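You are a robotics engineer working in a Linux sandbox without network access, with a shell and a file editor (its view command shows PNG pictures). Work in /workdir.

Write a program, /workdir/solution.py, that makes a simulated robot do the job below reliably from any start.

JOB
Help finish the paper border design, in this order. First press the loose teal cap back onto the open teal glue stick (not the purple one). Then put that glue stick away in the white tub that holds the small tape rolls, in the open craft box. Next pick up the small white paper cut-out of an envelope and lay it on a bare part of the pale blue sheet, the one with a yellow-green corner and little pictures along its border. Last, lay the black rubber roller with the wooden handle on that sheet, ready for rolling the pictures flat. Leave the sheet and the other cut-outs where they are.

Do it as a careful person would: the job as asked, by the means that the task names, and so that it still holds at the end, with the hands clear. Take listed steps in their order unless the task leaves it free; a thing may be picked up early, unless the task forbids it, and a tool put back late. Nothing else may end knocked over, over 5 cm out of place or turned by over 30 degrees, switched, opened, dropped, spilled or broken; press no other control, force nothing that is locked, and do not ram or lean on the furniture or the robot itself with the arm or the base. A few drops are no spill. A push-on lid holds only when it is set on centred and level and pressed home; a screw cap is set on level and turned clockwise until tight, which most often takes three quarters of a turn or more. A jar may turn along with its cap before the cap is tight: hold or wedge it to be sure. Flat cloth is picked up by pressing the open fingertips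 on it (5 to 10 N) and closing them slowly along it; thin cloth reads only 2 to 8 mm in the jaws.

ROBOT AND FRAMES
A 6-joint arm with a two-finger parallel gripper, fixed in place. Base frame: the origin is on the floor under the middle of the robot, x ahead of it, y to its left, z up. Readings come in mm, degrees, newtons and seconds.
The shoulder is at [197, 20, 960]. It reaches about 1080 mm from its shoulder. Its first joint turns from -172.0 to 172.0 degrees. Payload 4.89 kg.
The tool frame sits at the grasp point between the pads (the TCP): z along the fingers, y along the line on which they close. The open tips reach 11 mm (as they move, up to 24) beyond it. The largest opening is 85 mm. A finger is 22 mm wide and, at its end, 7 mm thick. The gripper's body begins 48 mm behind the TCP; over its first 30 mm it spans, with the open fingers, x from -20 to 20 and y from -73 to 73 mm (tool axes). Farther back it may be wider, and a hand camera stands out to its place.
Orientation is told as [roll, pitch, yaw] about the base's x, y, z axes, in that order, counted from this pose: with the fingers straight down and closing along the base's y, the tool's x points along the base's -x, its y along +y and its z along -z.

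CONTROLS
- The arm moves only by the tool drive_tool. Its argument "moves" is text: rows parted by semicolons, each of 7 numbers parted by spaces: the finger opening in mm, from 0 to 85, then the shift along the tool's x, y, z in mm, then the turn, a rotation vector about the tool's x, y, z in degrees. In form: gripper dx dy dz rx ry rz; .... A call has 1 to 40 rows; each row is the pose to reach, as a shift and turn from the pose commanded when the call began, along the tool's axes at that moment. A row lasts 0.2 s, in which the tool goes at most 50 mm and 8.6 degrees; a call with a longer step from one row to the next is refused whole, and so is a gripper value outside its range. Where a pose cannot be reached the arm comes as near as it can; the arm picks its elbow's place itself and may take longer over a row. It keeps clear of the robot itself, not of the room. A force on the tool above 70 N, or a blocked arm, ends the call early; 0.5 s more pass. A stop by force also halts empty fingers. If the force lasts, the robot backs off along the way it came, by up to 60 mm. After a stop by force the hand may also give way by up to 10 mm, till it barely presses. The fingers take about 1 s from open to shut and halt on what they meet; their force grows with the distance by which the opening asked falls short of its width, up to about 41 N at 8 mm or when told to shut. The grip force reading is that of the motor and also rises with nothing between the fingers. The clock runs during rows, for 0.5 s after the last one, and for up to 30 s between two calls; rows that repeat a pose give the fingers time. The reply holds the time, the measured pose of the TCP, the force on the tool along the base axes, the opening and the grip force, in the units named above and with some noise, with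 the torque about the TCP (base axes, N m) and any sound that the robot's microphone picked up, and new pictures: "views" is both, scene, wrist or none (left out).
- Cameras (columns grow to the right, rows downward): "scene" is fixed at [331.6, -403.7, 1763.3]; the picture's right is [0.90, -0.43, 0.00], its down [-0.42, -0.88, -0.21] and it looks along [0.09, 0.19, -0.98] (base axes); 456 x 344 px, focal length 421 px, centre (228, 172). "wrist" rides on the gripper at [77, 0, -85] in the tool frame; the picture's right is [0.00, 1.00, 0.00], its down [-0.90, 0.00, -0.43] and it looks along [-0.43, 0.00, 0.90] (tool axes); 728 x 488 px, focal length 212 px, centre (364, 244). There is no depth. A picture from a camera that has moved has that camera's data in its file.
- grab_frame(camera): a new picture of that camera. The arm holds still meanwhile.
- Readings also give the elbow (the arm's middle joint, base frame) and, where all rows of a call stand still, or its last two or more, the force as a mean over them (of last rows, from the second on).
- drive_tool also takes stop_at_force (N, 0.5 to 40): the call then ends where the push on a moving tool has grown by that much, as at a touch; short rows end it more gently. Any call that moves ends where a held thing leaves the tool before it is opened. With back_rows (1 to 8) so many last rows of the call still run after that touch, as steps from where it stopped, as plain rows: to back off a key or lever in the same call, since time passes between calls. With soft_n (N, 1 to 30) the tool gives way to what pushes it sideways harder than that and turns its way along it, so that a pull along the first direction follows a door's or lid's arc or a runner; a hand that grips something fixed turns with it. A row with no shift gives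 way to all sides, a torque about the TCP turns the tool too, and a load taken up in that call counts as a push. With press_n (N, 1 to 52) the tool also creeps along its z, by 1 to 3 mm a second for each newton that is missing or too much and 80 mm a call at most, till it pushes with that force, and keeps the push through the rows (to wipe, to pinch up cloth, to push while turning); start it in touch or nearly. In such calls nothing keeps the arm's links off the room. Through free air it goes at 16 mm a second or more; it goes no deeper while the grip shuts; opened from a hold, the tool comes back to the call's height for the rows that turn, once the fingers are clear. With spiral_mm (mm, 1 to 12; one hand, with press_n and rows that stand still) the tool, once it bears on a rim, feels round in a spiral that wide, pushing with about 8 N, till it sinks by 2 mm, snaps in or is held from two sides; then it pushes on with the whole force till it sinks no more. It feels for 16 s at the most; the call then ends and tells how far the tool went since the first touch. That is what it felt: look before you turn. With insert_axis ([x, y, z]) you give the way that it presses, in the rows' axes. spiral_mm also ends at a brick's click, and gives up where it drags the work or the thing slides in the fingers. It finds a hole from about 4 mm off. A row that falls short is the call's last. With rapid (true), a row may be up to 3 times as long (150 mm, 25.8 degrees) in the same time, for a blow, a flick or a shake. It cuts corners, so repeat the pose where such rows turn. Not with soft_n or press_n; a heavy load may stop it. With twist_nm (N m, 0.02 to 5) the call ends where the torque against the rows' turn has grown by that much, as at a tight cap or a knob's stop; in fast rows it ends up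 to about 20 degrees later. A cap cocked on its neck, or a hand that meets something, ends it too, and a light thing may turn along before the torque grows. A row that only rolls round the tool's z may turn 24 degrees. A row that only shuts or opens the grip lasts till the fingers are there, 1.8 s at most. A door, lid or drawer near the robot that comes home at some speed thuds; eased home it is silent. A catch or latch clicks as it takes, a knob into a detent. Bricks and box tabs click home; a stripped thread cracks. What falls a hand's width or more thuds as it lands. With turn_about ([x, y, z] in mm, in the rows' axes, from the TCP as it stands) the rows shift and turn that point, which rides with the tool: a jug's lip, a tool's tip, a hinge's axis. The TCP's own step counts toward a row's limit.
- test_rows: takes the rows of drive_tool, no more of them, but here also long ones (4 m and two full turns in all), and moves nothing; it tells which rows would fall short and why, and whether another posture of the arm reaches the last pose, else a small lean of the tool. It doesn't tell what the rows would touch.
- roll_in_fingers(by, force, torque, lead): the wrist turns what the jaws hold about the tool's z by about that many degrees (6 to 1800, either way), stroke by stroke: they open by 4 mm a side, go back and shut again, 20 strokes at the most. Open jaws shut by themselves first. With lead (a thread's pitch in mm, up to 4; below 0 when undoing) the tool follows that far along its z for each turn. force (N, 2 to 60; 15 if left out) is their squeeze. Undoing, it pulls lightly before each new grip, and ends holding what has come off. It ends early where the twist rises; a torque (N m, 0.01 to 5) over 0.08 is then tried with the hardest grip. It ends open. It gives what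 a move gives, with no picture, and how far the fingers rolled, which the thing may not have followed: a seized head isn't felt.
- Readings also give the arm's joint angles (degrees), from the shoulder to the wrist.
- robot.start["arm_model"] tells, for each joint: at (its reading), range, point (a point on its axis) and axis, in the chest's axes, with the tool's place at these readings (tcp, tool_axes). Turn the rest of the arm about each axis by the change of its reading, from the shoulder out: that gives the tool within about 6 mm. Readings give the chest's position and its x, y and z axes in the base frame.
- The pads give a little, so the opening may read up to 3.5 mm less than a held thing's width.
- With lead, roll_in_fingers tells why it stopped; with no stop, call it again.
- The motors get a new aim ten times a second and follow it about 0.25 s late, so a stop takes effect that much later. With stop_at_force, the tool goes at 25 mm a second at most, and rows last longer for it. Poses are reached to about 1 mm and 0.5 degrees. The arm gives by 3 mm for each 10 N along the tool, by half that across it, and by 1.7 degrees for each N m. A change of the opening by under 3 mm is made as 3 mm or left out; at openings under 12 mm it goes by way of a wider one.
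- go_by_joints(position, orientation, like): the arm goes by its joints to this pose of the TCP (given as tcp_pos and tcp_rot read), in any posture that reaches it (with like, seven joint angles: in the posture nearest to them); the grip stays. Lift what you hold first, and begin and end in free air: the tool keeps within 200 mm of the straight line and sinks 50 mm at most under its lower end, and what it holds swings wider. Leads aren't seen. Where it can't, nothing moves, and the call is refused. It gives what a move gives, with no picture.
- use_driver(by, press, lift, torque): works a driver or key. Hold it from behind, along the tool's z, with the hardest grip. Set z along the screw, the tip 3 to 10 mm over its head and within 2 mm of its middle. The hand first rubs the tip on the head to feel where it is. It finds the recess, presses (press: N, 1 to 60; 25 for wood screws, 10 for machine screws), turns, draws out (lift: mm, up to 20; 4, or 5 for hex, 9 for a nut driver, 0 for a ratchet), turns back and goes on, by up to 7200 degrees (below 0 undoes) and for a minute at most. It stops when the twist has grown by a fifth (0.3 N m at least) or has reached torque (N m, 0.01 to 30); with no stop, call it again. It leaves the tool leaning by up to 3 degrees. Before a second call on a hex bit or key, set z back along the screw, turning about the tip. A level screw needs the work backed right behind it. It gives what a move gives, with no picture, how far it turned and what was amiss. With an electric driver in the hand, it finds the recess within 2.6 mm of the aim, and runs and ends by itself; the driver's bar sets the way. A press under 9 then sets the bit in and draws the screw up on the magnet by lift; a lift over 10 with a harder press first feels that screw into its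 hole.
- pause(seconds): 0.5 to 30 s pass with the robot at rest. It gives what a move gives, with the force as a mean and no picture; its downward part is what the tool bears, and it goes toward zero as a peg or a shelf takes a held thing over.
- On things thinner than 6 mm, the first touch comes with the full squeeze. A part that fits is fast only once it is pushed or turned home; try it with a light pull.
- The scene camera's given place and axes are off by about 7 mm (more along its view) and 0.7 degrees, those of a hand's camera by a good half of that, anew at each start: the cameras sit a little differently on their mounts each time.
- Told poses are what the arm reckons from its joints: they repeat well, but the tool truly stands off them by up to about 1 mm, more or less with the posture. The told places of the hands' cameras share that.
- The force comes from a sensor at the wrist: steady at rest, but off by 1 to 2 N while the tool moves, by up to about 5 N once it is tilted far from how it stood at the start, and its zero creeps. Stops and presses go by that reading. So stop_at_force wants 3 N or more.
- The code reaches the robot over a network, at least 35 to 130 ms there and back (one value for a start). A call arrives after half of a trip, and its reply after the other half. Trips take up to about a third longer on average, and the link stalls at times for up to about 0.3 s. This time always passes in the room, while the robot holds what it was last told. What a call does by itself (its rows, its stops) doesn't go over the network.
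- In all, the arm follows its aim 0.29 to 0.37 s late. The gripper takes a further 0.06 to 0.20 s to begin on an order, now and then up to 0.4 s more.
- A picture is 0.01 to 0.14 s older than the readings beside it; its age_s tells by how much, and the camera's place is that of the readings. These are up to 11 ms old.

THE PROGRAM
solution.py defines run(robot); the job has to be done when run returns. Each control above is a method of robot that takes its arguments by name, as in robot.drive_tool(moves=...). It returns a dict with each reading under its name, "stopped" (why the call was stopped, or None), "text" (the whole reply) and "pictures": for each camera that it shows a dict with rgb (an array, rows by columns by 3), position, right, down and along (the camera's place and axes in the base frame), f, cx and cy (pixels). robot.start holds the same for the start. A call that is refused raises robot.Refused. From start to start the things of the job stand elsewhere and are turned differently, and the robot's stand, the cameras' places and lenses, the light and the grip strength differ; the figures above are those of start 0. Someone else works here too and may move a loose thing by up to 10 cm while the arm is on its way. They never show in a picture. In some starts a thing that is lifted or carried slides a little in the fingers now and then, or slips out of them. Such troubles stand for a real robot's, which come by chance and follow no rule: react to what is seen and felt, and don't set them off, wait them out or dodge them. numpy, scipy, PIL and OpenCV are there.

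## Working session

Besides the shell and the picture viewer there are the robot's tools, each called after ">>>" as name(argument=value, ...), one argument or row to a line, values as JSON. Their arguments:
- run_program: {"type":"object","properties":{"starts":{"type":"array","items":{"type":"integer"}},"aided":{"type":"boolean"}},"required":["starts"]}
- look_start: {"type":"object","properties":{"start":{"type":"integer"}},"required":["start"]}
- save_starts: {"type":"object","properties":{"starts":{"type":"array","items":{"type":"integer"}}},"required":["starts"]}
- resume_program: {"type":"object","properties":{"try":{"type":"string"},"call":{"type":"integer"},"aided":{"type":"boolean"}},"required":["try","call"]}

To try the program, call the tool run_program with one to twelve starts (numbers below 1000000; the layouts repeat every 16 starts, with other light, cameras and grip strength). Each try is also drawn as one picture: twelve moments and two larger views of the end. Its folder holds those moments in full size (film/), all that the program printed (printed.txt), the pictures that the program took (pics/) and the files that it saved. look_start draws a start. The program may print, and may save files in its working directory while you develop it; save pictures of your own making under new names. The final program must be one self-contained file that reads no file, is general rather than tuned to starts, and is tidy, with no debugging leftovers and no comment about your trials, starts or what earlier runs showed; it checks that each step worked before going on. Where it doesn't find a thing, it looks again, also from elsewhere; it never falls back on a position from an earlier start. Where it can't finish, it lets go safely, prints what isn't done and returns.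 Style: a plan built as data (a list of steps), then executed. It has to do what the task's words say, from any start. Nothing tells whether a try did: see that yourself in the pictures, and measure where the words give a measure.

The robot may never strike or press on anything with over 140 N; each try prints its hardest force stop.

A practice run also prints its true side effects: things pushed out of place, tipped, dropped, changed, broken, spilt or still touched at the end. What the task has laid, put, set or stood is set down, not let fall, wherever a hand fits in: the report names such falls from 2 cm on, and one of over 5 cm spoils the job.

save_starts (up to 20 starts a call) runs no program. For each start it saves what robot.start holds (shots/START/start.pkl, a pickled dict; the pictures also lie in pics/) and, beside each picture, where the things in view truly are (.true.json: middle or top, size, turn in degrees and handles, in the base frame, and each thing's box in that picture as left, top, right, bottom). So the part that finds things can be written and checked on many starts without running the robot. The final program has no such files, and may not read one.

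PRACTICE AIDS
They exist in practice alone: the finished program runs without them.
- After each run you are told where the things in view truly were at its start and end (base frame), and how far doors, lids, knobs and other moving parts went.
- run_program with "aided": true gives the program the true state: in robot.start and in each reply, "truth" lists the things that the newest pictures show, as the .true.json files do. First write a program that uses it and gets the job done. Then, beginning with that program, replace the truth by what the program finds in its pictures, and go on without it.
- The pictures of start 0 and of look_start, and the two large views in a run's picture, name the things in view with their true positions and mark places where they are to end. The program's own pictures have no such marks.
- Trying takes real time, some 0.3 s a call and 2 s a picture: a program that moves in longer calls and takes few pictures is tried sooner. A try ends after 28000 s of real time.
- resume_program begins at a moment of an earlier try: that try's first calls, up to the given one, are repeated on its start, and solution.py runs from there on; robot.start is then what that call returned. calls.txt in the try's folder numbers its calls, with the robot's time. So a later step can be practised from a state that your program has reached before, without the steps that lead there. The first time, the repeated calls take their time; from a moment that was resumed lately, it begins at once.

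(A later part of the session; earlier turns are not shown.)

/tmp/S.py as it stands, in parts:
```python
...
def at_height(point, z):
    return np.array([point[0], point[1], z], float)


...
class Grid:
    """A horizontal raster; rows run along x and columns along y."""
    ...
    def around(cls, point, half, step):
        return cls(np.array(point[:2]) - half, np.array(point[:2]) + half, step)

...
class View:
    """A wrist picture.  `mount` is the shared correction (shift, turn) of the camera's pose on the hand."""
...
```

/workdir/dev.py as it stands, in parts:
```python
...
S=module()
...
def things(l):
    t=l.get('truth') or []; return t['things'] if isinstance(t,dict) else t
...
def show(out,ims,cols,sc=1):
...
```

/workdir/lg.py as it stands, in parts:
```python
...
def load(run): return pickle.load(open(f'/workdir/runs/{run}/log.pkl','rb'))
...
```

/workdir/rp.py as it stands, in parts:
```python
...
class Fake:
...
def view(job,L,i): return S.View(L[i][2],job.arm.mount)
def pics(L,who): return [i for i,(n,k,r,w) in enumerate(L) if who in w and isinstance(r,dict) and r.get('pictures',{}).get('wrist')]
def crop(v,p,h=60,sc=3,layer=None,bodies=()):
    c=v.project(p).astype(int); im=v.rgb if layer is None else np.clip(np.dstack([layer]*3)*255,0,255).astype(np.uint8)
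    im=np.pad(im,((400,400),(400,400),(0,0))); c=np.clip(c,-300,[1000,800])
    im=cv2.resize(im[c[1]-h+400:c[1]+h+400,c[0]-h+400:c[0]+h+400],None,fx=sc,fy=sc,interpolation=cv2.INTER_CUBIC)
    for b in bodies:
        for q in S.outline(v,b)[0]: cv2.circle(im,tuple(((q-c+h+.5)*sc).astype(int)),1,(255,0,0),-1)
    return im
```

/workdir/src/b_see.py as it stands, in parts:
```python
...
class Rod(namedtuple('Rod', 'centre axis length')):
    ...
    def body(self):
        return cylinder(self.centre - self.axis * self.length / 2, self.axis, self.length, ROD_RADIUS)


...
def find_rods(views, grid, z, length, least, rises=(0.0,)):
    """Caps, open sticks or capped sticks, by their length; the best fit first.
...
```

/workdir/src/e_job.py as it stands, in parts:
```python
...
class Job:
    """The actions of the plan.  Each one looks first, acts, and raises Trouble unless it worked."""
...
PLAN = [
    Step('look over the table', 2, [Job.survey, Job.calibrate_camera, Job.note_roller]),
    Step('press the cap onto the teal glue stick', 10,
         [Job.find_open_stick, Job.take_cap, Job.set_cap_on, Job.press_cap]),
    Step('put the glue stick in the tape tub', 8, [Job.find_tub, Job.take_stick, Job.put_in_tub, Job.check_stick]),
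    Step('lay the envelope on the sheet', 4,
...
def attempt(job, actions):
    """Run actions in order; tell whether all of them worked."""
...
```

```bash
cd /workdir && cat src/c_arm.py src/d_plan.py src/z_dev.py dev_flip.py build.py rp.py dev.py
```

```text
# ---------------------------------------------------------------- the arm

class Pose(namedtuple('Pose', 'position angles')):
    """A pose of the TCP.  The yaw is not wrapped: it counts how far the wrist has turned."""

    @classmethod
    def placing(cls, offset, target, angles):
        """The pose that puts a point of the tool frame at `target`."""
        return cls(target - tool_axes(angles) @ offset, np.array(angles, float))

    @property
    def axes(self):
        return tool_axes(self.angles)

    def shifted(self, by):
        return Pose(self.position + by, self.angles)

    def outer(self, offsets):
        """Points of the tool frame in the base frame."""
        return self.position + np.asarray(offsets) @ self.axes.T

    def inner(self, points):
        """Points of the base frame in the tool frame."""
        return (points - self.position) @ self.axes


TIPS = np.array([0.0, 0.0, TIP])


def sideways(direction, dip):
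    """Angles at which the fingers point along a heading, `dip` below level, one above the other."""
    return np.array([90.0 - dip, 0.0, direction - 90.0])


def wrist_allows(yaw, point):
    return abs(swing(point) - yaw) <= WRIST_RANGE


class Arm:
    def __init__(self, robot):
        self.robot, self.reply, self.grip = robot, robot.start, WIDE
        self.pose = Pose(np.array(robot.start['tcp_pos'], float), np.array(robot.start['tcp_rot'], float))
        self.shoulder = robot.start['chest position'][2]
        self.mount = np.zeros(6)
        self.ceiling = max(self.pose.position[2], self.shoulder + 90.0)    # a height at which the way is free
        self.crowded = lambda pose: False    # whether the hand, under that height, would be near something high
        self.heard = ''

    @property
    def opening(self):
        return self.reply['opening']

    def reaches(self, pose):
        fingers = pose.axes[:, 2]
        wrist = pose.position - HAND_LENGTH * fingers
        plane = swing(wrist)
        link = np.cross(fingers, heading(plane + 90))
        joint = wrist - WRIST_LINK * link / np.linalg.norm(link) - at_height(FIRST_AXIS, self.shoulder)
        return np.hypot(joint @ heading(plane), joint[2]) <= STRETCH

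    def upright(self, offset, target, yaw):
        """Like Pose.placing with the fingers down; they lean outward only as far as the reach demands."""
        side = np.radians(outward(target) - yaw)
        for lean in np.arange(0.0, 50.0, 1.0):
            pose = Pose.placing(offset, target, [lean * np.sin(side), -lean * np.cos(side), yaw])
            if self.reaches(pose):
                return pose
        raise Trouble('a place is out of reach')

    def raised(self, pose, z):
        """The pose lifted to at least that height, and drawn in as far as the reach demands."""
        pose = pose.shifted(max(z - pose.position[2], 0.0) * UP)
        for _ in range(60):
            if not self.reaches(pose):
                pose = pose.shifted(-4.0 * heading(outward(pose.position)))
        return pose

    def between(self, poses, step, turn):
        path, last = [], self.pose
        for pose in poses:
            shift, change = pose.position - last.position, pose.angles - last.angles
            count = int(np.ceil(max(np.linalg.norm(shift) / step, np.abs(change).sum() / turn, 1e-6)))
            path += [Pose(last.position + shift * k / count, last.angles + change * k / count)
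                     for k in range(1, count + 1)]
            last = pose
        return path

    def rows(self, path, grip):
        turns = Rotation.from_matrix([self.pose.axes.T @ pose.axes for pose in path]).as_rotvec(degrees=True)
        return '; '.join(' '.join(f'{value:.2f}' for value in (grip, *self.pose.inner(pose.position), *turn))
                         for pose, turn in zip(path, turns))

    def drive(self, moves, **options):
        try:
            self.reply = self.robot.drive_tool(moves=moves, **options)
        except self.robot.Refused as refusal:
            raise Trouble(f'a move was refused: {refusal}') from refusal
        angles = np.array(self.reply['tcp_rot'], float)
        angles[2] = self.pose.angles[2] + wrap(angles[2] - self.pose.angles[2])
        self.pose = Pose(np.array(self.reply['tcp_pos'], float), angles)
        self.heard += str(self.reply.get('heard') or '')
        return self.reply['stopped']

    def follow(self, poses, step=45.0, turn=8.0, grip=None, look=False, **options):
        """Go through poses.  With stop_at_force, tell whether a touch ended the move; other stops are trouble."""
        self.grip = self.grip if grip is None else grip
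        path = self.between(poses, step, turn)
        while path:
            turned = [np.abs(pose.angles - self.pose.angles).sum() for pose in path[:37]]
            count = next((k for k, angle in enumerate(turned) if angle > 120.0), len(turned))
            part, path = path[:count], path[count:]
            if 'press_n' in options:
                part = [Pose(at_height(pose.position, self.pose.position[2]), pose.angles) for pose in part]
            if not path:
                part += part[-1:] * (2 if look else 1)
            views = 'wrist' if look and not path else 'none'
            stop = self.drive(self.rows(part, self.grip), views=views, **options)
            if stop and 'force' in stop and 'stop_at_force' in options:
                return True
            if stop or 'out of reach' in self.reply['text']:
                raise Trouble(f'a move ended early: {stop or "out of reach"}')
            if np.linalg.norm(self.reply['force']) > 15.0:
                raise Trouble('the hand presses on something')
        return False

    def feel(self, pose, force=4.0, step=5.0):
        """Move slowly; tell whether something was touched on the way."""
        return self.follow([pose], step, stop_at_force=force)

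    def jaws(self, *openings, look=False):
        self.grip = openings[-1]
        moves = '; '.join(f'{opening:.1f} 0 0 0 0 0 0' for opening in (*openings, self.grip))
        self.drive(moves, views='wrist' if look else 'none')

    def press(self, force):
        self.drive('; '.join([f'{self.grip:.1f} 0 0 0 0 0 0'] * 5), views='none', press_n=force)

    def lift(self, by, **options):
        self.follow([self.raised(self.pose, self.pose.position[2] + by)], **options)

    def route(self, pose, over):
        """Poses that lead up to the height `over`, across and down to a pose."""
        way = [self.raised(self.pose, over), self.raised(pose, over), pose]
        if over < self.ceiling and any(map(self.crowded, self.between(way[:2], 25.0, 15.0))):
            return self.route(pose, self.ceiling)
        return way

    def travel(self, pose, over=None, **options):
        self.follow(self.route(pose, self.ceiling if over is None else over), **options)

    def can_follow(self, poses):
        path = self.between(poses, 150.0, 40.0)
        try:
            return 'short' not in self.robot.test_rows(moves=self.rows(path, self.grip))['text']
        except self.robot.Refused:
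            return False

    @property
    def view(self):
        """The picture of the last move."""
        return View(self.reply, self.mount)

    def look(self, target, distance, yaw, over=None, grip=None):
        """A picture from straight above a point, or as nearly so as the reach allows."""
        pose = self.upright(CAMERA + distance * UP, target, yaw)
        if self.crowded(pose):
            pose = self.raised(pose, self.ceiling)
        if over is None and apart(pose.position, self.pose.position) < 130.0:
            over = pose.position[2]
        self.travel(pose, over, grip=grip, look=True)
        return self.view
# ---------------------------------------------------------------- planning

LOW = 30.0                # how high things are carried over the open table
OVERHANG = 18.5           # how far the envelope is slid over the table's edge
FINGER_BACK = 10.0        # how far behind the envelope's middle the sliding fingertips rest


def survey_points(scene, z, parts):
    """Points spread over the part of the table that the scene picture shows within the arm's reach."""
    rgb = np.asarray(scene['rgb'], np.float32)
    excess = blur(rgb[..., 0] - rgb[..., 2], 1.5)
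    warm = largest_part(opened(excess > 0.6 * np.percentile(excess, 97), 4))
    rows, cols = np.nonzero(cv2.fillConvexPoly(np.zeros(warm.shape, np.uint8),
                                               cv2.convexHull(cv2.findNonZero(np.uint8(warm))), 1))
    flat = np.stack([(cols - scene['cx']) / scene['f'], (rows - scene['cy']) / scene['f'], np.ones(len(rows))], 1)
    rays = flat @ np.array([scene[name] for name in ('right', 'down', 'along')])
    places = np.asarray(scene['position']) + rays * (z - scene['position'][2]) / rays[:, 2:]
    offsets = places[:, :2] - FIRST_AXIS
    radius, bearing = np.linalg.norm(offsets, axis=1), np.degrees(np.arctan2(offsets[:, 1], offsets[:, 0]))
    near = (radius > 300.0) & (radius < 950.0) & (np.abs(bearing) < 100.0)
    low, high = np.percentile(bearing[near], [3, 97])
    points = []
    for k, middle in enumerate(np.linspace(low + 6.0, high - 10.0, parts)):
        radii = radius[near][np.argsort(np.abs(bearing[near] - middle))[:1500]]
        inner = np.percentile(radii, 3) + 70.0
        pair = [at_height(FIRST_AXIS, z) + r * heading(middle) for r in (min(inner, 640.0), 770.0)]
        points += pair[::-1] if k % 2 else pair
    return points


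def hand_room(chart, distance, poses, balls=HAND):
    """The least horizontal gap between the hand, at any of some poses, and what a distance map measures from."""
    return min((chart.grid.read(distance, pose.outer(balls[:, :3])) - balls[:, 3]).min() for pose in poses)


def finger_balls(opening):
    return np.array([[0, side * (opening / 2 + out), z, 14.0] for side in (-1, 1) for out, z in ((4, 10), (22, -20))])


class Ground:
    """What a carried thing has to pass over, and what it and the hand have to keep away from."""

    def __init__(self, chart, clutter, bulky, tall):
        self.chart, self.read = chart, chart.grid.read
        self.scraps, self.bulky, self.tall, self.towers = map(chart.distance, (clutter, bulky, tall, chart.towers))

    def room(self, places, angles, load):
        """The least gap from the load and the hand to what is as high as they are, when carried low over places."""
        turned = Pose(np.zeros(3), angles)
        points, balls = turned.outer(load), turned.outer(HAND[:, :3])
        gaps = [self.read(self.tall, places[..., None, :] + points).min(-1)]
        for ball, radius in zip(balls, HAND[:, 3]):
            over_sticks = ball[2] - radius - points[:, 2].min() + LOW > CAPPED_HEIGHT + TUB_FLOOR
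            gaps.append(self.read(self.towers if over_sticks else self.tall, places + ball) - radius)
        return np.min(gaps, 0)

    def tolls(self, places, angles, load):
        turned = Pose(np.zeros(3), angles)
        points = places[..., None, :] + turned.outer(load)
        scraps, bulky = (self.read(near, points).min(-1) for near in (self.scraps, self.bulky))
        inside, room = self.chart.table.inside(points).min(-1), self.room(places, angles, load)
        awkward = ~wrist_allows(angles[2], places) | (radius_of(places - HAND_LENGTH * turned.axes[:, 2]) > 900.0)
        return (1.0 + 0.3 * ramp(scraps, 10.0, 0.0) + 15.0 * ramp(bulky, 20.0, 0.0) + 20.0 * ramp(inside, 50.0, 0.0) ** 2
                + 100.0 * ramp(room, 25.0, 0.0) ** 2 + 1000.0 * (awkward | (room < 0.0) | (inside < -30.0)))

    def route(self, start, goal, load):
        """Poses from one pose to another that keep a load low and over the open table, where a fall does no harm."""
        step, turn = 12.0, goal.angles[2] - start.angles[2]
        margin = 100.0 + 0.5 * apart(start.position, goal.position)
        low = np.minimum(start.position, goal.position) - margin
        grid = Grid(start.position - step * np.round((start.position - low) / step),
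                    np.maximum(start.position, goal.position) + margin, step)
        turns = np.arange(min(round(turn / 10.0), 0) - 9, max(round(turn / 10.0), 0) + 10) * 10.0
        tolls = np.array([self.tolls(grid.points(0.0), start.angles + angle * UP, load) for angle in turns])
        first, last = ((np.abs(turns - angle).argmin(), *np.round(grid.cell(pose.position)).astype(int))
                       for pose, angle in ((start, 0.0), (goal, turn)))
        goals = np.zeros(tolls.shape, bool)
        goals[last] = True
        cells = cheapest_way(tolls, first, goals)[1]
        rows = smoothed(np.column_stack([grid.place(cells[:, 1:]), turns[cells[:, 0]]]), 3)[1:-1]
        way = [start] + [Pose(at_height(row, 0.0), start.angles + row[2] * UP) for row in rows] + [goal]
        return self.at_carrying_height(way, load)

    def at_carrying_height(self, way, load):
        """The poses set so that the load clears what lies under it; beside tall things it does not sink."""
        outlines = [pose.outer(load) for pose in way]
        bottoms = np.array([points[:, 2].min() for points in outlines]) - self.chart.z
        heights = [TUB_RIM + 16.0 if self.read(self.bulky, points).min() < 8.0 else LOW for points in outlines]
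        crowded = np.array([self.room(pose.position[None], pose.angles, load)[0] < 8.0 for pose in way])
        heights = ndimage.maximum_filter1d(np.maximum(heights, crowded * bottoms[0]), 3)
        return [pose.shifted(by * UP) for pose, by in zip(way, heights - bottoms)]


def smoothed(way, stride):
    """Some rows of a chain of rows, after rounding its corners; both ends stay."""
    way = ndimage.uniform_filter1d(np.pad(way, ((2, 2), (0, 0)), 'edge'), 5, axis=0, mode='nearest')
    return np.vstack([way[:-1:stride], way[-1:]])


def plan_slide(chart, table, envelope, flat, tall):
    """Poses of the shut fingertips that slide the envelope lengthwise partly over the table's edge.

    `flat` and `tall` are distance maps of what the envelope and what the hand have to keep clear of.
    """
    step = 5.0
    foot = envelope.centre - table.beyond(envelope.centre) * heading(table.edge.angle)
    low = np.minimum(envelope.centre, foot) - 150.0
    low = envelope.centre - step * np.round((envelope.centre - low) / step)
    grid = Grid(low, np.maximum(envelope.centre, foot) + 150.0, step)
    places, start = grid.points(chart.z), tuple(np.round(grid.cell(envelope.centre)).astype(int))
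    aim = OVERHANG - ENVELOPE_LENGTH / 2
    beyond = table.beyond(places)

    def hand(centre, lead, yaw):
        return Pose.placing(TIPS, centre - FINGER_BACK * heading(lead), [0.0, 0.0, yaw])

    def toll(lead, yaw):
        border = rectangle(np.zeros(3), lead, ENVELOPE_LENGTH, ENVELOPE_WIDTH, 4)
        gap = chart.grid.read(flat, places[:, :, None] + border).min(-1)
        balls = hand(np.zeros(3), lead, yaw).outer(HAND[:, :3])
        room = (chart.grid.read(tall, places[:, :, None] + balls) - HAND[:, 3]).min(-1)
        return (1.0 + 40.0 * np.exp(-np.maximum(gap, -6.0) / 4.0) + 300.0 * np.exp(-np.maximum(room, -12.0) / 4.0)
                + 1e4 * (beyond > max(aim + step, table.beyond(envelope.centre) + step)))

    best = (np.inf, None)
    for lead, side in itertools.product((envelope.angle, envelope.angle + 180.0), (-90.0, 90.0)):
        turn = wrap(table.edge.angle - lead)
        yaw = swing(foot) + wrap(lead + turn + side - swing(foot)) - turn
        if abs(turn) > 125.0 or not (wrist_allows(yaw, envelope.centre) and wrist_allows(yaw + turn, foot)):
            continue
        turns = np.linspace(0.0, turn, 2 + int(abs(turn) / 10.0))
        tolls = np.array([toll(lead + angle, yaw + angle) for angle in turns])
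        goals = np.zeros(tolls.shape, bool)
        goals[-1] = np.abs(beyond - aim) <= step / 2
        cost, cells = cheapest_way(tolls, (0, *start), goals)
        if cost < best[0]:
            way = np.column_stack([grid.place(cells[:, 1:]), turns[cells[:, 0]]])
            way[-1, :2] += (aim - table.beyond(at_height(way[-1], 0.0))) * heading(table.edge.angle)[:2]
            best = (cost, [hand(at_height(row, chart.z), lead + row[2], yaw + row[2]) for row in smoothed(way, 2)])
    if best[1] is None:
        raise Trouble('there is no way to slide the envelope to the edge')
    return best[1]


def cheapest_way(tolls, start, goals):
    """The cheapest chain of cells (layer, row, column) from `start` to one of the goal cells."""
    index = np.arange(tolls.size, dtype=np.int32).reshape(tolls.shape)
    sources, targets, weights = [], [], []
    for move in (move for move in itertools.product((-1, 0, 1), repeat=3) if move > (0, 0, 0)):
        here, there = (tuple(slice(max(sign * d, 0), size + min(sign * d, 0)) for d, size in zip(move, tolls.shape))
                       for sign in (-1, 1))
        sources.append(index[here].ravel())
        targets.append(index[there].ravel())
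        weights.append(np.linalg.norm(move) * (tolls[here] + tolls[there]).ravel() / 2)
    graph = coo_matrix((np.concatenate(weights), (np.concatenate(sources), np.concatenate(targets))),
                       (tolls.size, tolls.size))
    costs, before = dijkstra(graph.tocsr(), False, index[start], return_predecessors=True)
    ends = index[goals]
    chain = [ends[(costs[ends] + 10.0 * tolls.ravel()[ends]).argmin()]]
    while before[chain[-1]] >= 0:
        chain.append(before[chain[-1]])
    return costs[chain[0]], np.column_stack(np.unravel_index(chain[::-1], tolls.shape))


def roller_places(chart, room, tall):
    """Ways to lay the roller on the bare sheet: the rollers, their footprints and the room round each."""
    cells = chart.grid.points(chart.z + DRUM_RADIUS)[::2, ::2][room[::2, ::2] > 15.0]
    rollers, prints, gaps = [], [], []
    for angle in range(0, 360, 10):
        shape = Roller(np.zeros(3), angle)
        footprints = cells[:, None] + shape.footprint()
        gap = chart.grid.read(room, footprints).min(1)
        gap = np.minimum(gap, chart.grid.read(tall, cells + shape.spine(HANDLE_START + 13.0)) - 110.0)
        for k in np.argsort(-gap)[:60]:
            rollers.append(Roller(cells[k], angle))
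            prints.append(footprints[k])
            gaps.append(gap[k])
    return rollers, np.array(prints), np.array(gaps)


def gaps_beside(prints, gaps, spot):
    """The room round each roller when the envelope lies at that spot."""
    reach = np.hypot(ENVELOPE_LENGTH, ENVELOPE_WIDTH) / 2
    return np.minimum(gaps, np.linalg.norm((prints - spot)[..., :2], axis=-1).min(1) - reach)
# ---- development wrapper: records calls and replies for offline replay
import pickle, traceback, inspect
class _Rec:
    def __init__(s,r): s.r=r; s.start=r.start; s.Refused=r.Refused; s.log=[('start',{},r.start,'')]
    def __getattr__(s,n):
        def f(**k):
            who='<'.join(x.function for x in inspect.stack(0)[2:9] if x.function not in('drive','follow','attempt','run','_run','<listcomp>','travel','<module>'))
            try: r=getattr(s.r,n)(**k)
            except s.r.Refused as e: s.log.append((n,k,str(e),who)); raise
            s.log.append((n,k,r,who)); return r
        return f
_run=run
def run(robot):
    rec=_Rec(robot)
    try: (DEV_RUN if 'DEV_RUN' in globals() else _run)(rec)
    except Exception: print(traceback.format_exc()[-900:])
    finally: pickle.dump(rec.log,open('log.pkl','wb'))
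DEBUG=False
def TR(arm,name,near=None):
    t=arm.reply.get('truth') or []; t=t['things'] if isinstance(t,dict) else t
    t=[x for x in t if x['name']==name]
    if near is not None: t.sort(key=lambda x:np.linalg.norm(np.array(x['centre'])-near))
    return t[0] if t else None
def DEV_RUN(robot):
    job=Job(robot); arm=job.arm
    attempt(job,PLAN[0].actions); z=job.z
    cap=job.locate_rod('cap',CAP_HEIGHT)
    side=1
    for k in range(8):
        across=heading(swing(cap.centre)+90)
        cap=cap._replace(axis=-UP if cap.standing else cap.axis*np.sign(cap.axis@across)*(-1 if k<4 else 1))
        try:
            if k==0: job.bring_to_open('cap',cap); cap=job.locate_rod('cap',CAP_HEIGHT)._replace(axis=-UP)
            job.tip_over('cap',cap)
        except Trouble as e: print(e); back_off(job)
        cap=job.locate_rod('cap',CAP_HEIGHT)
        t=TR(arm,'glue stick cap',cap.centre); print(k,cap.centre.round(1),cap.axis.round(2),t['centre'],t['yaw'],t['tilt'],round(arm.reply['clock']))
import glob,sys
final='final' in sys.argv
fs=sorted(glob.glob('/workdir/src/[a-y]_*.py'))
src='\n\n'.join(open(f).read() for f in fs)
if final: src=''.join(l for l in src.splitlines(True) if 'DEBUG' not in l)
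else:
    for a in sys.argv[1:]: src+='\n'+open(a).read()
    src+='\n'+open('/workdir/src/z_dev.py').read()
compile(src,'solution.py','exec'); open('/workdir/solution.py','w').write(src); print(len(src.splitlines()),'lines')
"""replay a recorded run through the current code; raises End at call `upto`"""
from dev import *
import lg
class End(BaseException): pass
class Fake:
    class Refused(Exception): pass
    def __init__(s,run,upto=None): s.L=lg.load(run); s.start=s.L[0][2]; s.i=0; s.upto=upto or len(s.L)-1
    def __getattr__(s,n):
        def f(**k):
            if s.i>=s.upto: raise End()
            s.i+=1; m,kk,r,_=s.L[s.i]
            if m!=n: print('DIVERGED',s.i,m,n); raise End()
            if isinstance(r,str): raise s.Refused(r)
            return r
        return f
def replay(run,upto=None):
    f=Fake(run,upto); jobs=[]; J=S.Job.__init__
    def init(self,r): J(self,r); jobs.append(self)
    S.Job.__init__=init
    try: S.run(f)
    except End: pass
    finally: S.Job.__init__=J
    return jobs[0],f.L
def view(job,L,i): return S.View(L[i][2],job.arm.mount)
def pics(L,who): return [i for i,(n,k,r,w) in enumerate(L) if who in w and isinstance(r,dict) and r.get('pictures',{}).get('wrist')]
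def crop(v,p,h=60,sc=3,layer=None,bodies=()):
    c=v.project(p).astype(int); im=v.rgb if layer is None else np.clip(np.dstack([layer]*3)*255,0,255).astype(np.uint8)
    im=np.pad(im,((400,400),(400,400),(0,0))); c=np.clip(c,-300,[1000,800])
    im=cv2.resize(im[c[1]-h+400:c[1]+h+400,c[0]-h+400:c[0]+h+400],None,fx=sc,fy=sc,interpolation=cv2.INTER_CUBIC)
    for b in bodies:
        for q in S.outline(v,b)[0]: cv2.circle(im,tuple(((q-c+h+.5)*sc).astype(int)),1,(255,0,0),-1)
    return im
import pickle, numpy as np, cv2, glob, time, sys, types
def module():
    src=''.join(open(f).read()+'\n\n' for f in sorted(glob.glob('/workdir/src/[a-y]_*.py')))
    m=types.ModuleType('S'); open('/tmp/S.py','w').write(src); exec(compile(src,'/tmp/S.py','exec'),m.__dict__); return m
S=module()
STARTS=[1,2,4,7,9,10,13,14]
def things(l):
    t=l.get('truth') or []; return t['things'] if isinstance(t,dict) else t
def data(s,cal=True):
    L=pickle.load(open(f'/workdir/runs/012_start{s}/log.pkl','rb')); mount=np.zeros(6); V={}; T={}
    for l in L:
        if l.get('pictures'): V.setdefault(l['tag'],[]).append(S.View(l,mount))
        if l['tag']=='touch': T['touch']=l
        for t in things(l): T.setdefault(t['name'],[]); T[t['name']]+=[t] if t not in T[t['name']] else []
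    o=np.array(T['envelope cut-out'][0]['centre'])-[715,-304,750]; o[2]=0
    if cal: mount[:]=pickle.load(open('/workdir/v/mounts.pkl','rb'))[s]
    return V,T,o,mount
def show(out,ims,cols,sc=1):
    r=[]
    for im in ims:
        im=np.nan_to_num(np.asarray(im))
        if im.dtype!=np.uint8: im=np.clip(im*255,0,255).astype(np.uint8)
        if im.ndim==2: im=np.dstack([im]*3)
        r.append(cv2.resize(im,None,fx=sc,fy=sc,interpolation=cv2.INTER_CUBIC if sc>1 else cv2.INTER_AREA) if sc!=1 else im)
    H=max(i.shape[0] for i in r)+2;W=max(i.shape[1] for i in r)+2
    o=np.full((-(-len(r)//cols)*H,cols*W,3),90,np.uint8)
    for k,i in enumerate(r): o[k//cols*H:k//cols*H+i.shape[0],k%cols*W:k%cols*W+i.shape[1]]=i
    cv2.imwrite(out,o[...,::-1])
def surveys():
    for run,d in pickle.load(open('/workdir/v/surveys.pkl','rb')).items():
        d['views']=[S.View(r,d['mount']) for r in d['replies']]; yield run,d
```

```bash
cd /workdir && ls runs | tail -8; ls runs/022_start1; cat runs/022_start1/printed.txt; python3 lg.py 022_start1 28 70 | cut -c1-220; cat lg.py
```

```text
017_start7
017_start8
018_start6
019_start6
020_start6
020_start7
021_start1
022_start1
calls.txt
film
film.png
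log.pkl
pics
printed.txt
solution.py
0 [ 769.6 -367.3  761.6] [0.58 0.81 0.  ] [769.0, -368.0, 763.0] -36.0 90 120
Traceback (most recent call last):
  File "solution.py", line 2002, in run
    try: (DEV_RUN if 'DEV_RUN' in globals() else _run)(rec)
         ~~~~~~~~~~~~~~~~~~~~~~~~~~~~~~~~~~~~~~~~~~~~~^^^^^
  File "solution.py", line 1986, in DEV_RUN
    t=TR(arm,'glue stick cap',cap.centre); print(k,cap.centre.round(1),cap.axis.round(2),t['centre'],t['yaw'],t['tilt'],round(arm.reply['clock']))
                                                                                         ~^^^^^^^^^^
TypeError: 'NoneType' object is not subscriptable

28 97s [749.6, -368.6, 777.8] [0, -40, 53] F [2, -2, 0] o 40.8 g 0   {'stop_at_force': 3.0}  feel<take_fallen<tip_over<DEV_RUN
29 99s [749.6, -368.7, 777.8] [0, -40, 53] F [2, -2, 0] o 26.0 g 28 P    jaws<grip_rod<take_fallen<tip_over<DEV_R
30 102s [766.3, -346.0, 791.5] [0, 50, 53] F [-1, 1, 2] o 26.0 g 28     tip_over<DEV_RUN<_run_code<_run_module_a
31 104s [766.8, -347.1, 774.3] [0, 50, 53] F [-1, 1, 4] o 26.0 g 27  stopped in row 6: the force on the tool changed by {'stop_at_force': 3.0}  feel<lower<tip_over<DEV_RUN
32 106s [766.8, -347.1, 774.2] [0, 50, 53] F [-2, 1, 3] o 44.0 g 0     jaws<let_go<tip_over<DEV_RUN<_run_code
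33 108s [787.6, -319.7, 802.7] [0, 50, 53] F [-2, 1, 2] o 44.0 g 0     let_go<tip_over<DEV_RUN<_run_code
34 110s [803.4, -298.2, 819.2] [0, 50, 53] F [-2, 1, 2] o 44.0 g 0     clear_hand<tip_over<DEV_RUN<_run_code
35 113s [804.0, -298.3, 983.7] [0, 0, 53] F [0, 0, 0] o 43.6 g 0     clear_hand<tip_over<DEV_RUN<_run_code
36 118s [862.8, -322.5, 863.8] [0, 0, -27] F [0, -1, 0] o 85.2 g 0 P    look<look_about<close_look<locate<locate
37 120s [788.7, -464.5, 864.1] [0, 0, -28] F [0, -1, 0] o 85.2 g 0 P    look<look_about<close_look<locate<locate
38 test_rows every row is in reach
39 125s [748.2, -405.1, 898.8] [0, -38, 49] F [1, -1, 0] o 40.4 g 0     take_fallen<tip_over<DEV_RUN
40 126s [745.5, -400.8, 810.6] [0, -40, 55] F [1, -2, 0] o 40.4 g 0     take_fallen<tip_over<DEV_RUN
41 130s [762.2, -377.4, 777.0] [0, -40, 54] F [1, -2, 0] o 40.4 g 0   {'stop_at_force': 3.0}  feel<take_fallen<tip_over<DEV_RUN
42 132s [762.1, -377.4, 777.0] [0, -40, 54] F [1, -2, 1] o 26.0 g 28 P    jaws<grip_rod<take_fallen<tip_over<DEV_R
43 135s [778.9, -355.1, 791.9] [0, 50, 54] F [-1, 1, 2] o 26.0 g 28     tip_over<DEV_RUN<_run_code<_run_module_a
44 137s [778.2, -355.0, 775.8] [0, 50, 54] F [-1, 0, 4] o 26.0 g 28  stopped in row 6: the force on the tool changed by {'stop_at_force': 3.0}  feel<lower<tip_over<DEV_RUN
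45 139s [778.2, -354.9, 775.6] [0, 50, 54] F [-1, 1, 2] o 44.0 g 0     jaws<let_go<tip_over<DEV_RUN<_run_code
46 141s [798.4, -326.7, 804.9] [0, 50, 54] F [-2, 1, 2] o 44.0 g 0     let_go<tip_over<DEV_RUN<_run_code
47 143s [813.6, -305.1, 820.6] [0, 50, 54] F [-1, 1, 2] o 44.0 g 0     clear_hand<tip_over<DEV_RUN<_run_code
48 146s [813.6, -304.8, 984.2] [0, 0, 54] F [0, -1, 0] o 44.0 g 0     clear_hand<tip_over<DEV_RUN<_run_code
49 151s [875.5, -331.2, 863.4] [0, 0, -27] F [1, -1, 0] o 85.2 g 0 P    look<look_about<close_look<locate<locate
50 153s [801.1, -473.6, 863.8] [0, 0, -28] F [0, 0, 0] o 85.2 g 0 P    look<look_about<close_look<locate<locate
51 157s [448.2, -596.0, 1013.2] [0, 0, -36] F [1, -1, 0] o 85.2 g 0 P    look<survey<locate<locate_rod<DEV_RUN
52 159s [515.3, -707.4, 1013.8] [0, 0, -36] F [0, 0, -1] o 85.2 g 0 P    look<survey<locate<locate_rod<DEV_RUN
53 162s [728.7, -515.4, 1014.6] [0, 0, -24] F [0, -1, 0] o 85.2 g 0 P    look<survey<locate<locate_rod<DEV_RUN
54 165s [504.6, -336.1, 1012.6] [0, 0, -23] F [1, 0, 0] o 85.2 g 0 P    look<survey<locate<locate_rod<DEV_RUN
55 168s [589.9, -169.0, 1013.9] [0, 0, -12] F [1, -2, 0] o 85.2 g 0 P    look<survey<locate<locate_rod<DEV_RUN
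56 171s [864.3, -261.8, 1014.1] [0, 0, -11] F [0, 0, 0] o 85.2 g 0 P    look<survey<locate<locate_rod<DEV_RUN
57 174s [906.4, 22.4, 1013.0] [0, 0, 1] F [1, -1, 0] o 85.2 g 0 P    look<survey<locate<locate_rod<DEV_RUN
58 177s [675.9, 15.4, 1014.2] [0, 0, 1] F [1, -2, 0] o 85.2 g 0 P    look<survey<locate<locate_rod<DEV_RUN
59 184s [876.6, -330.5, 862.7] [0, 0, -27] F [1, -1, 0] o 85.2 g 0 P    look<look_about<close_look<locate<locate
60 187s [803.0, -473.4, 864.4] [0, 0, -27] F [1, 0, 0] o 85.2 g 0 P    look<look_about<close_look<locate<locate
61 191s [530.2, -466.4, 864.3] [0, 0, -77] F [0, -1, 0] o 85.2 g 0 P    look<look_about<close_look<locate<locate
62 194s [374.5, -501.5, 863.7] [0, 0, -77] F [2, -1, 0] o 85.2 g 0 P    look<look_about<close_look<locate<locate
63 199s [549.0, -193.6, 865.2] [0, 0, -13] F [1, 0, 0] o 85.2 g 0 P    look<look_about<close_look<locate<locate
64 202s [583.6, -37.1, 983.9] [0, 0, -13] F [0, -1, 0] o 85.2 g 0 P    look<look_about<close_look<locate<locate
import pickle,sys,numpy as np
def load(run): return pickle.load(open(f'/workdir/runs/{run}/log.pkl','rb'))
if __name__=='__main__':
    L=load(sys.argv[1]); a=int(sys.argv[2]) if len(sys.argv)>2 else 0; b=int(sys.argv[3]) if len(sys.argv)>3 else len(L)
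    for i,(n,k,r,who) in list(enumerate(L))[a:b]:
        if isinstance(r,str): print(i,n,'REFUSED',r[:100]); continue
        if n=='test_rows': print(i,n,r['text'][:80]); continue
        ex={x:y for x,y in k.items() if x not in('moves','views')}
        oth={x:r[x] for x in r if x not in ('clock','tcp_pos','tcp_rot','force','ft_torque','opening','finger_force','joint angles','elbow','chest position','chest axes','stopped','text','pictures','truth','arm_model','mean force') and not x.startswith(('joints allow','stopped in'))}
        print(i,f"{r['clock']:.0f}s",np.round(r['tcp_pos'],1).tolist(),np.round(r['tcp_rot']).astype(int).tolist(),'F',np.round(r['force']).astype(int).tolist(),'o',r['opening'],'g',round(r['finger_force']),'P' if r.get('pictures') else '',(r.get('stopped') or '')[:50],ex or '',str(oth)[:90] if oth else '',who[:40])
```

View /workdir/runs/022_start1/film.png

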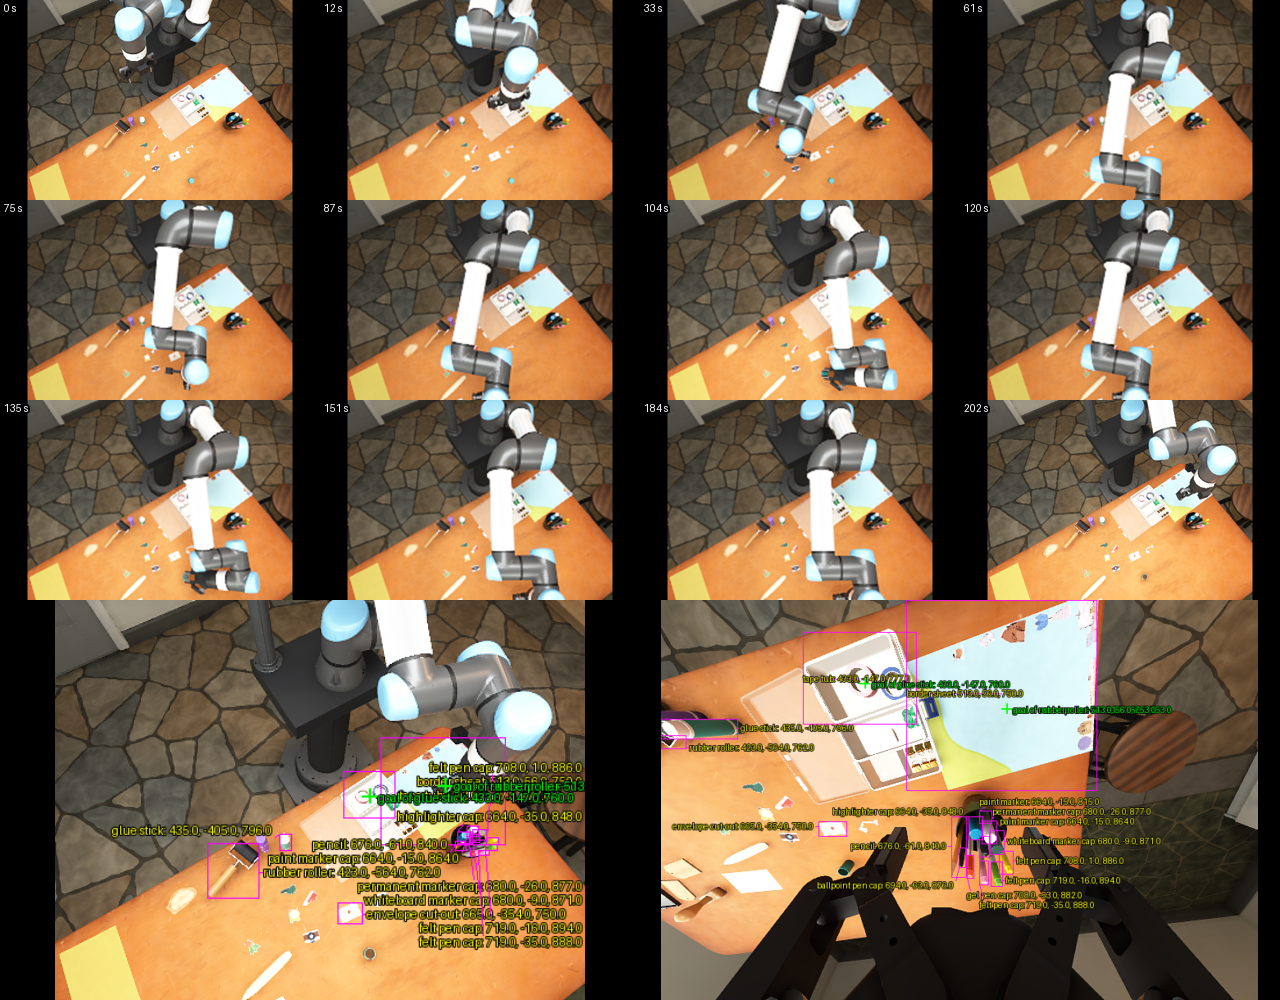

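```bash
cd /workdir && cat > t_inv.py <<'E'
from rp import *
f=Fake('022_start1'); job=S.Job(f)
S.attempt(job,S.PLAN[0].actions); L=f.L; z=job.z; print(f.i,z,job.arm.mount)
pickle.dump((job.arm.mount,z),open('v/cal022.pkl','wb'))
ims=[]
for i in [i for i in pics(L,'look_about')][:10]:
    v=view(job,L,i); t=[x for x in things(L[i][2]) if x['name']=='glue stick cap']
    print(i,[(x['centre'],x['yaw'],x['tilt']) for x in t])
    p=np.array(t[0]['centre']) if t else np.array([771,-367,764.])
    ims.append(crop(v,p,32,5))
show('v/a.png',ims,5)
E
python3 t_inv.py
```

```text
13 748.9 [ 3.78842774 -4.4208613  -8.14685687 -0.28872127  0.08131915 -0.15058503]
14 [([800.0, -350.0, 764.0], -90.0, 0)]
15 [([800.0, -350.0, 764.0], -90.0, 0)]
23 [([757.0, -359.0, 764.0], -12.0, 0)]
24 [([757.0, -359.0, 764.0], -12.0, 0)]
36 [([769.0, -368.0, 763.0], -36.0, 90)]
37 [([769.0, -368.0, 763.0], -36.0, 90)]
49 []
50 []
59 []
60 []
```

View /workdir/v/a.png

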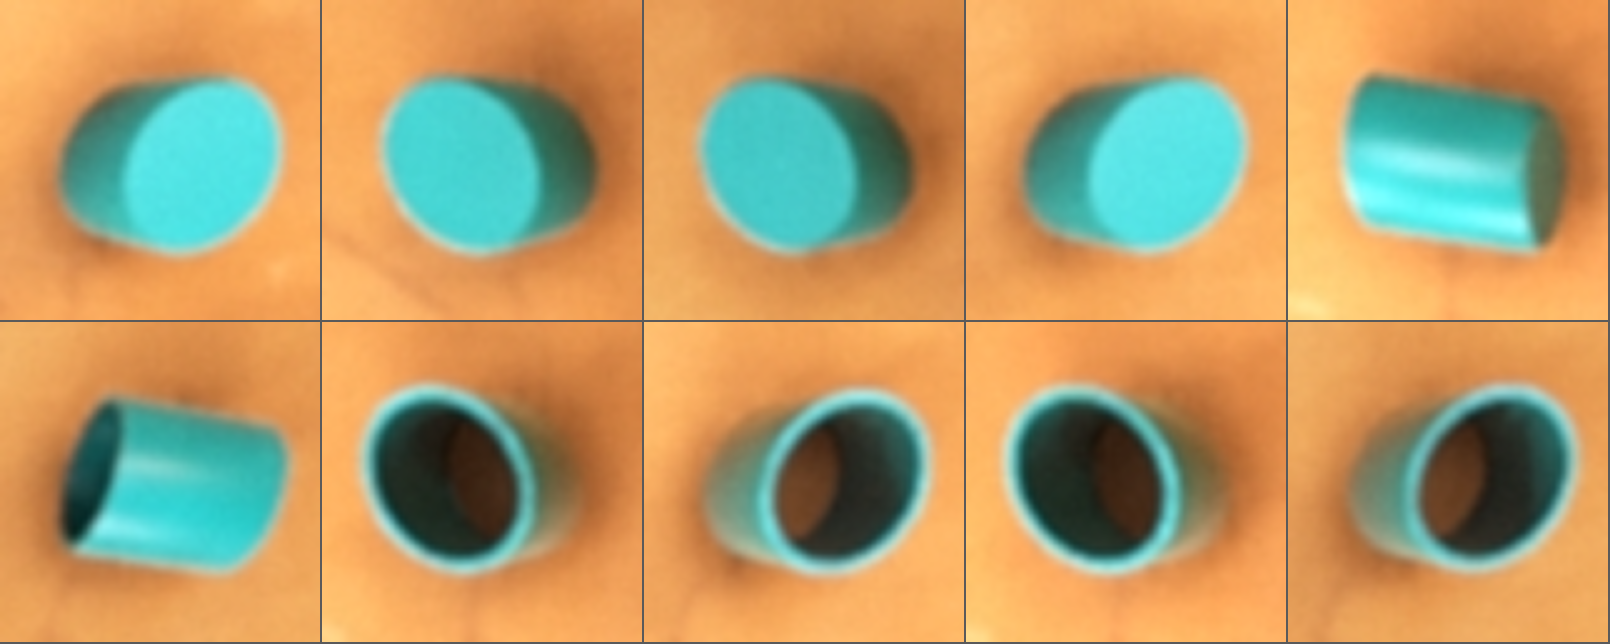

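```bash
cd /workdir && cat > t_inv2.py <<'E'
from rp import *
L=lg.load('022_start1'); mount,z=pickle.load(open('v/cal022.pkl','rb'))
V=lambda i:S.View(L[i][2],mount)
S.DEBUG=True
ims=[]
for a,p in ((14,(800,-350)),(36,(769,-368)),(49,(781,-375)),(59,(781,-375)),(61,(435,-405)),(63,(520,-110))):
    vs=[V(a),V(a+1)]; print(a)
    r=S.find_rods(vs,S.Grid.around(np.array(p,float),170.,2.),z,28.,0.0,(0.,14.,35.))
    c=r[0].centre if r else S.at_height(p,z+14)
    if a in(49,59): c=S.at_height(p,z+14)
    for v in vs:
        ims+= [crop(v,c,32,4,bodies=[r[0].body()] if r else []),crop(v,c,32,4,v.teal),crop(v,c,32,4,v.coolness*2+.5)]
show('v/a.png',ims,6)
E
python3 t_inv2.py
```

```text
14
[(1.0, [801.0, -350.0, 763.0], [0.0, 0.0, 1.0]), (0.7, [801.0, -350.0, 762.0], [0.39, 0.92, 0.0]), (0.61, [801.0, -349.0, 760.0], [0.39, 0.9, 0.18]), (0.61, [801.0, -349.0, 760.0], [0.39, 0.91, 0.17])]
36
[(0.9, [770.0, -367.0, 762.0], [0.58, 0.81, 0.0]), (0.85, [769.0, -367.0, 763.0], [0.0, 0.0, 1.0]), (0.81, [770.0, -367.0, 763.0], [0.59, 0.81, -0.01]), (0.81, [770.0, -367.0, 763.0], [0.59, 0.81, -0.01])]
49
[(0.2, [770.0, -367.0, 765.0], [0.0, 0.0, 1.0]), (0.19, [771.0, -366.0, 763.0], [0.44, 0.87, 0.23]), (0.18, [770.0, -367.0, 762.0], [0.47, 0.89, 0.0]), (0.12, [770.0, -367.0, 763.0], [0.0, 0.0, 1.0])]
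59
[(0.25, [770.0, -368.0, 764.0], [0.42, 0.88, -0.21]), (0.23, [770.0, -367.0, 765.0], [0.0, 0.0, 1.0]), (0.21, [770.0, -367.0, 762.0], [0.43, 0.9, 0.0]), (0.15, [770.0, -367.0, 763.0], [0.0, 0.0, 1.0])]
61
[(0.28, [436.0, -405.0, 763.0], [0.0, 0.0, 1.0]), (0.23, [436.0, -405.0, 767.0], [0.0, 0.0, 1.0]), (0.22, [435.0, -404.0, 762.0], [-0.31, 0.95, 0.0]), (0.15, [539.0, -453.0, 762.0], [-0.14, 0.99, 0.0])]
63
[(0.45, [490.0, -102.0, 762.0], [1.0, 0.09, 0.0]), (0.33, [488.0, -103.0, 770.0], [-0.06, 0.93, 0.36]), (0.31, [488.0, -100.0, 763.0], [0.0, 0.0, 1.0]), (0.15, [491.0, -91.0, 792.0], [0.0, 0.0, 1.0])]
```

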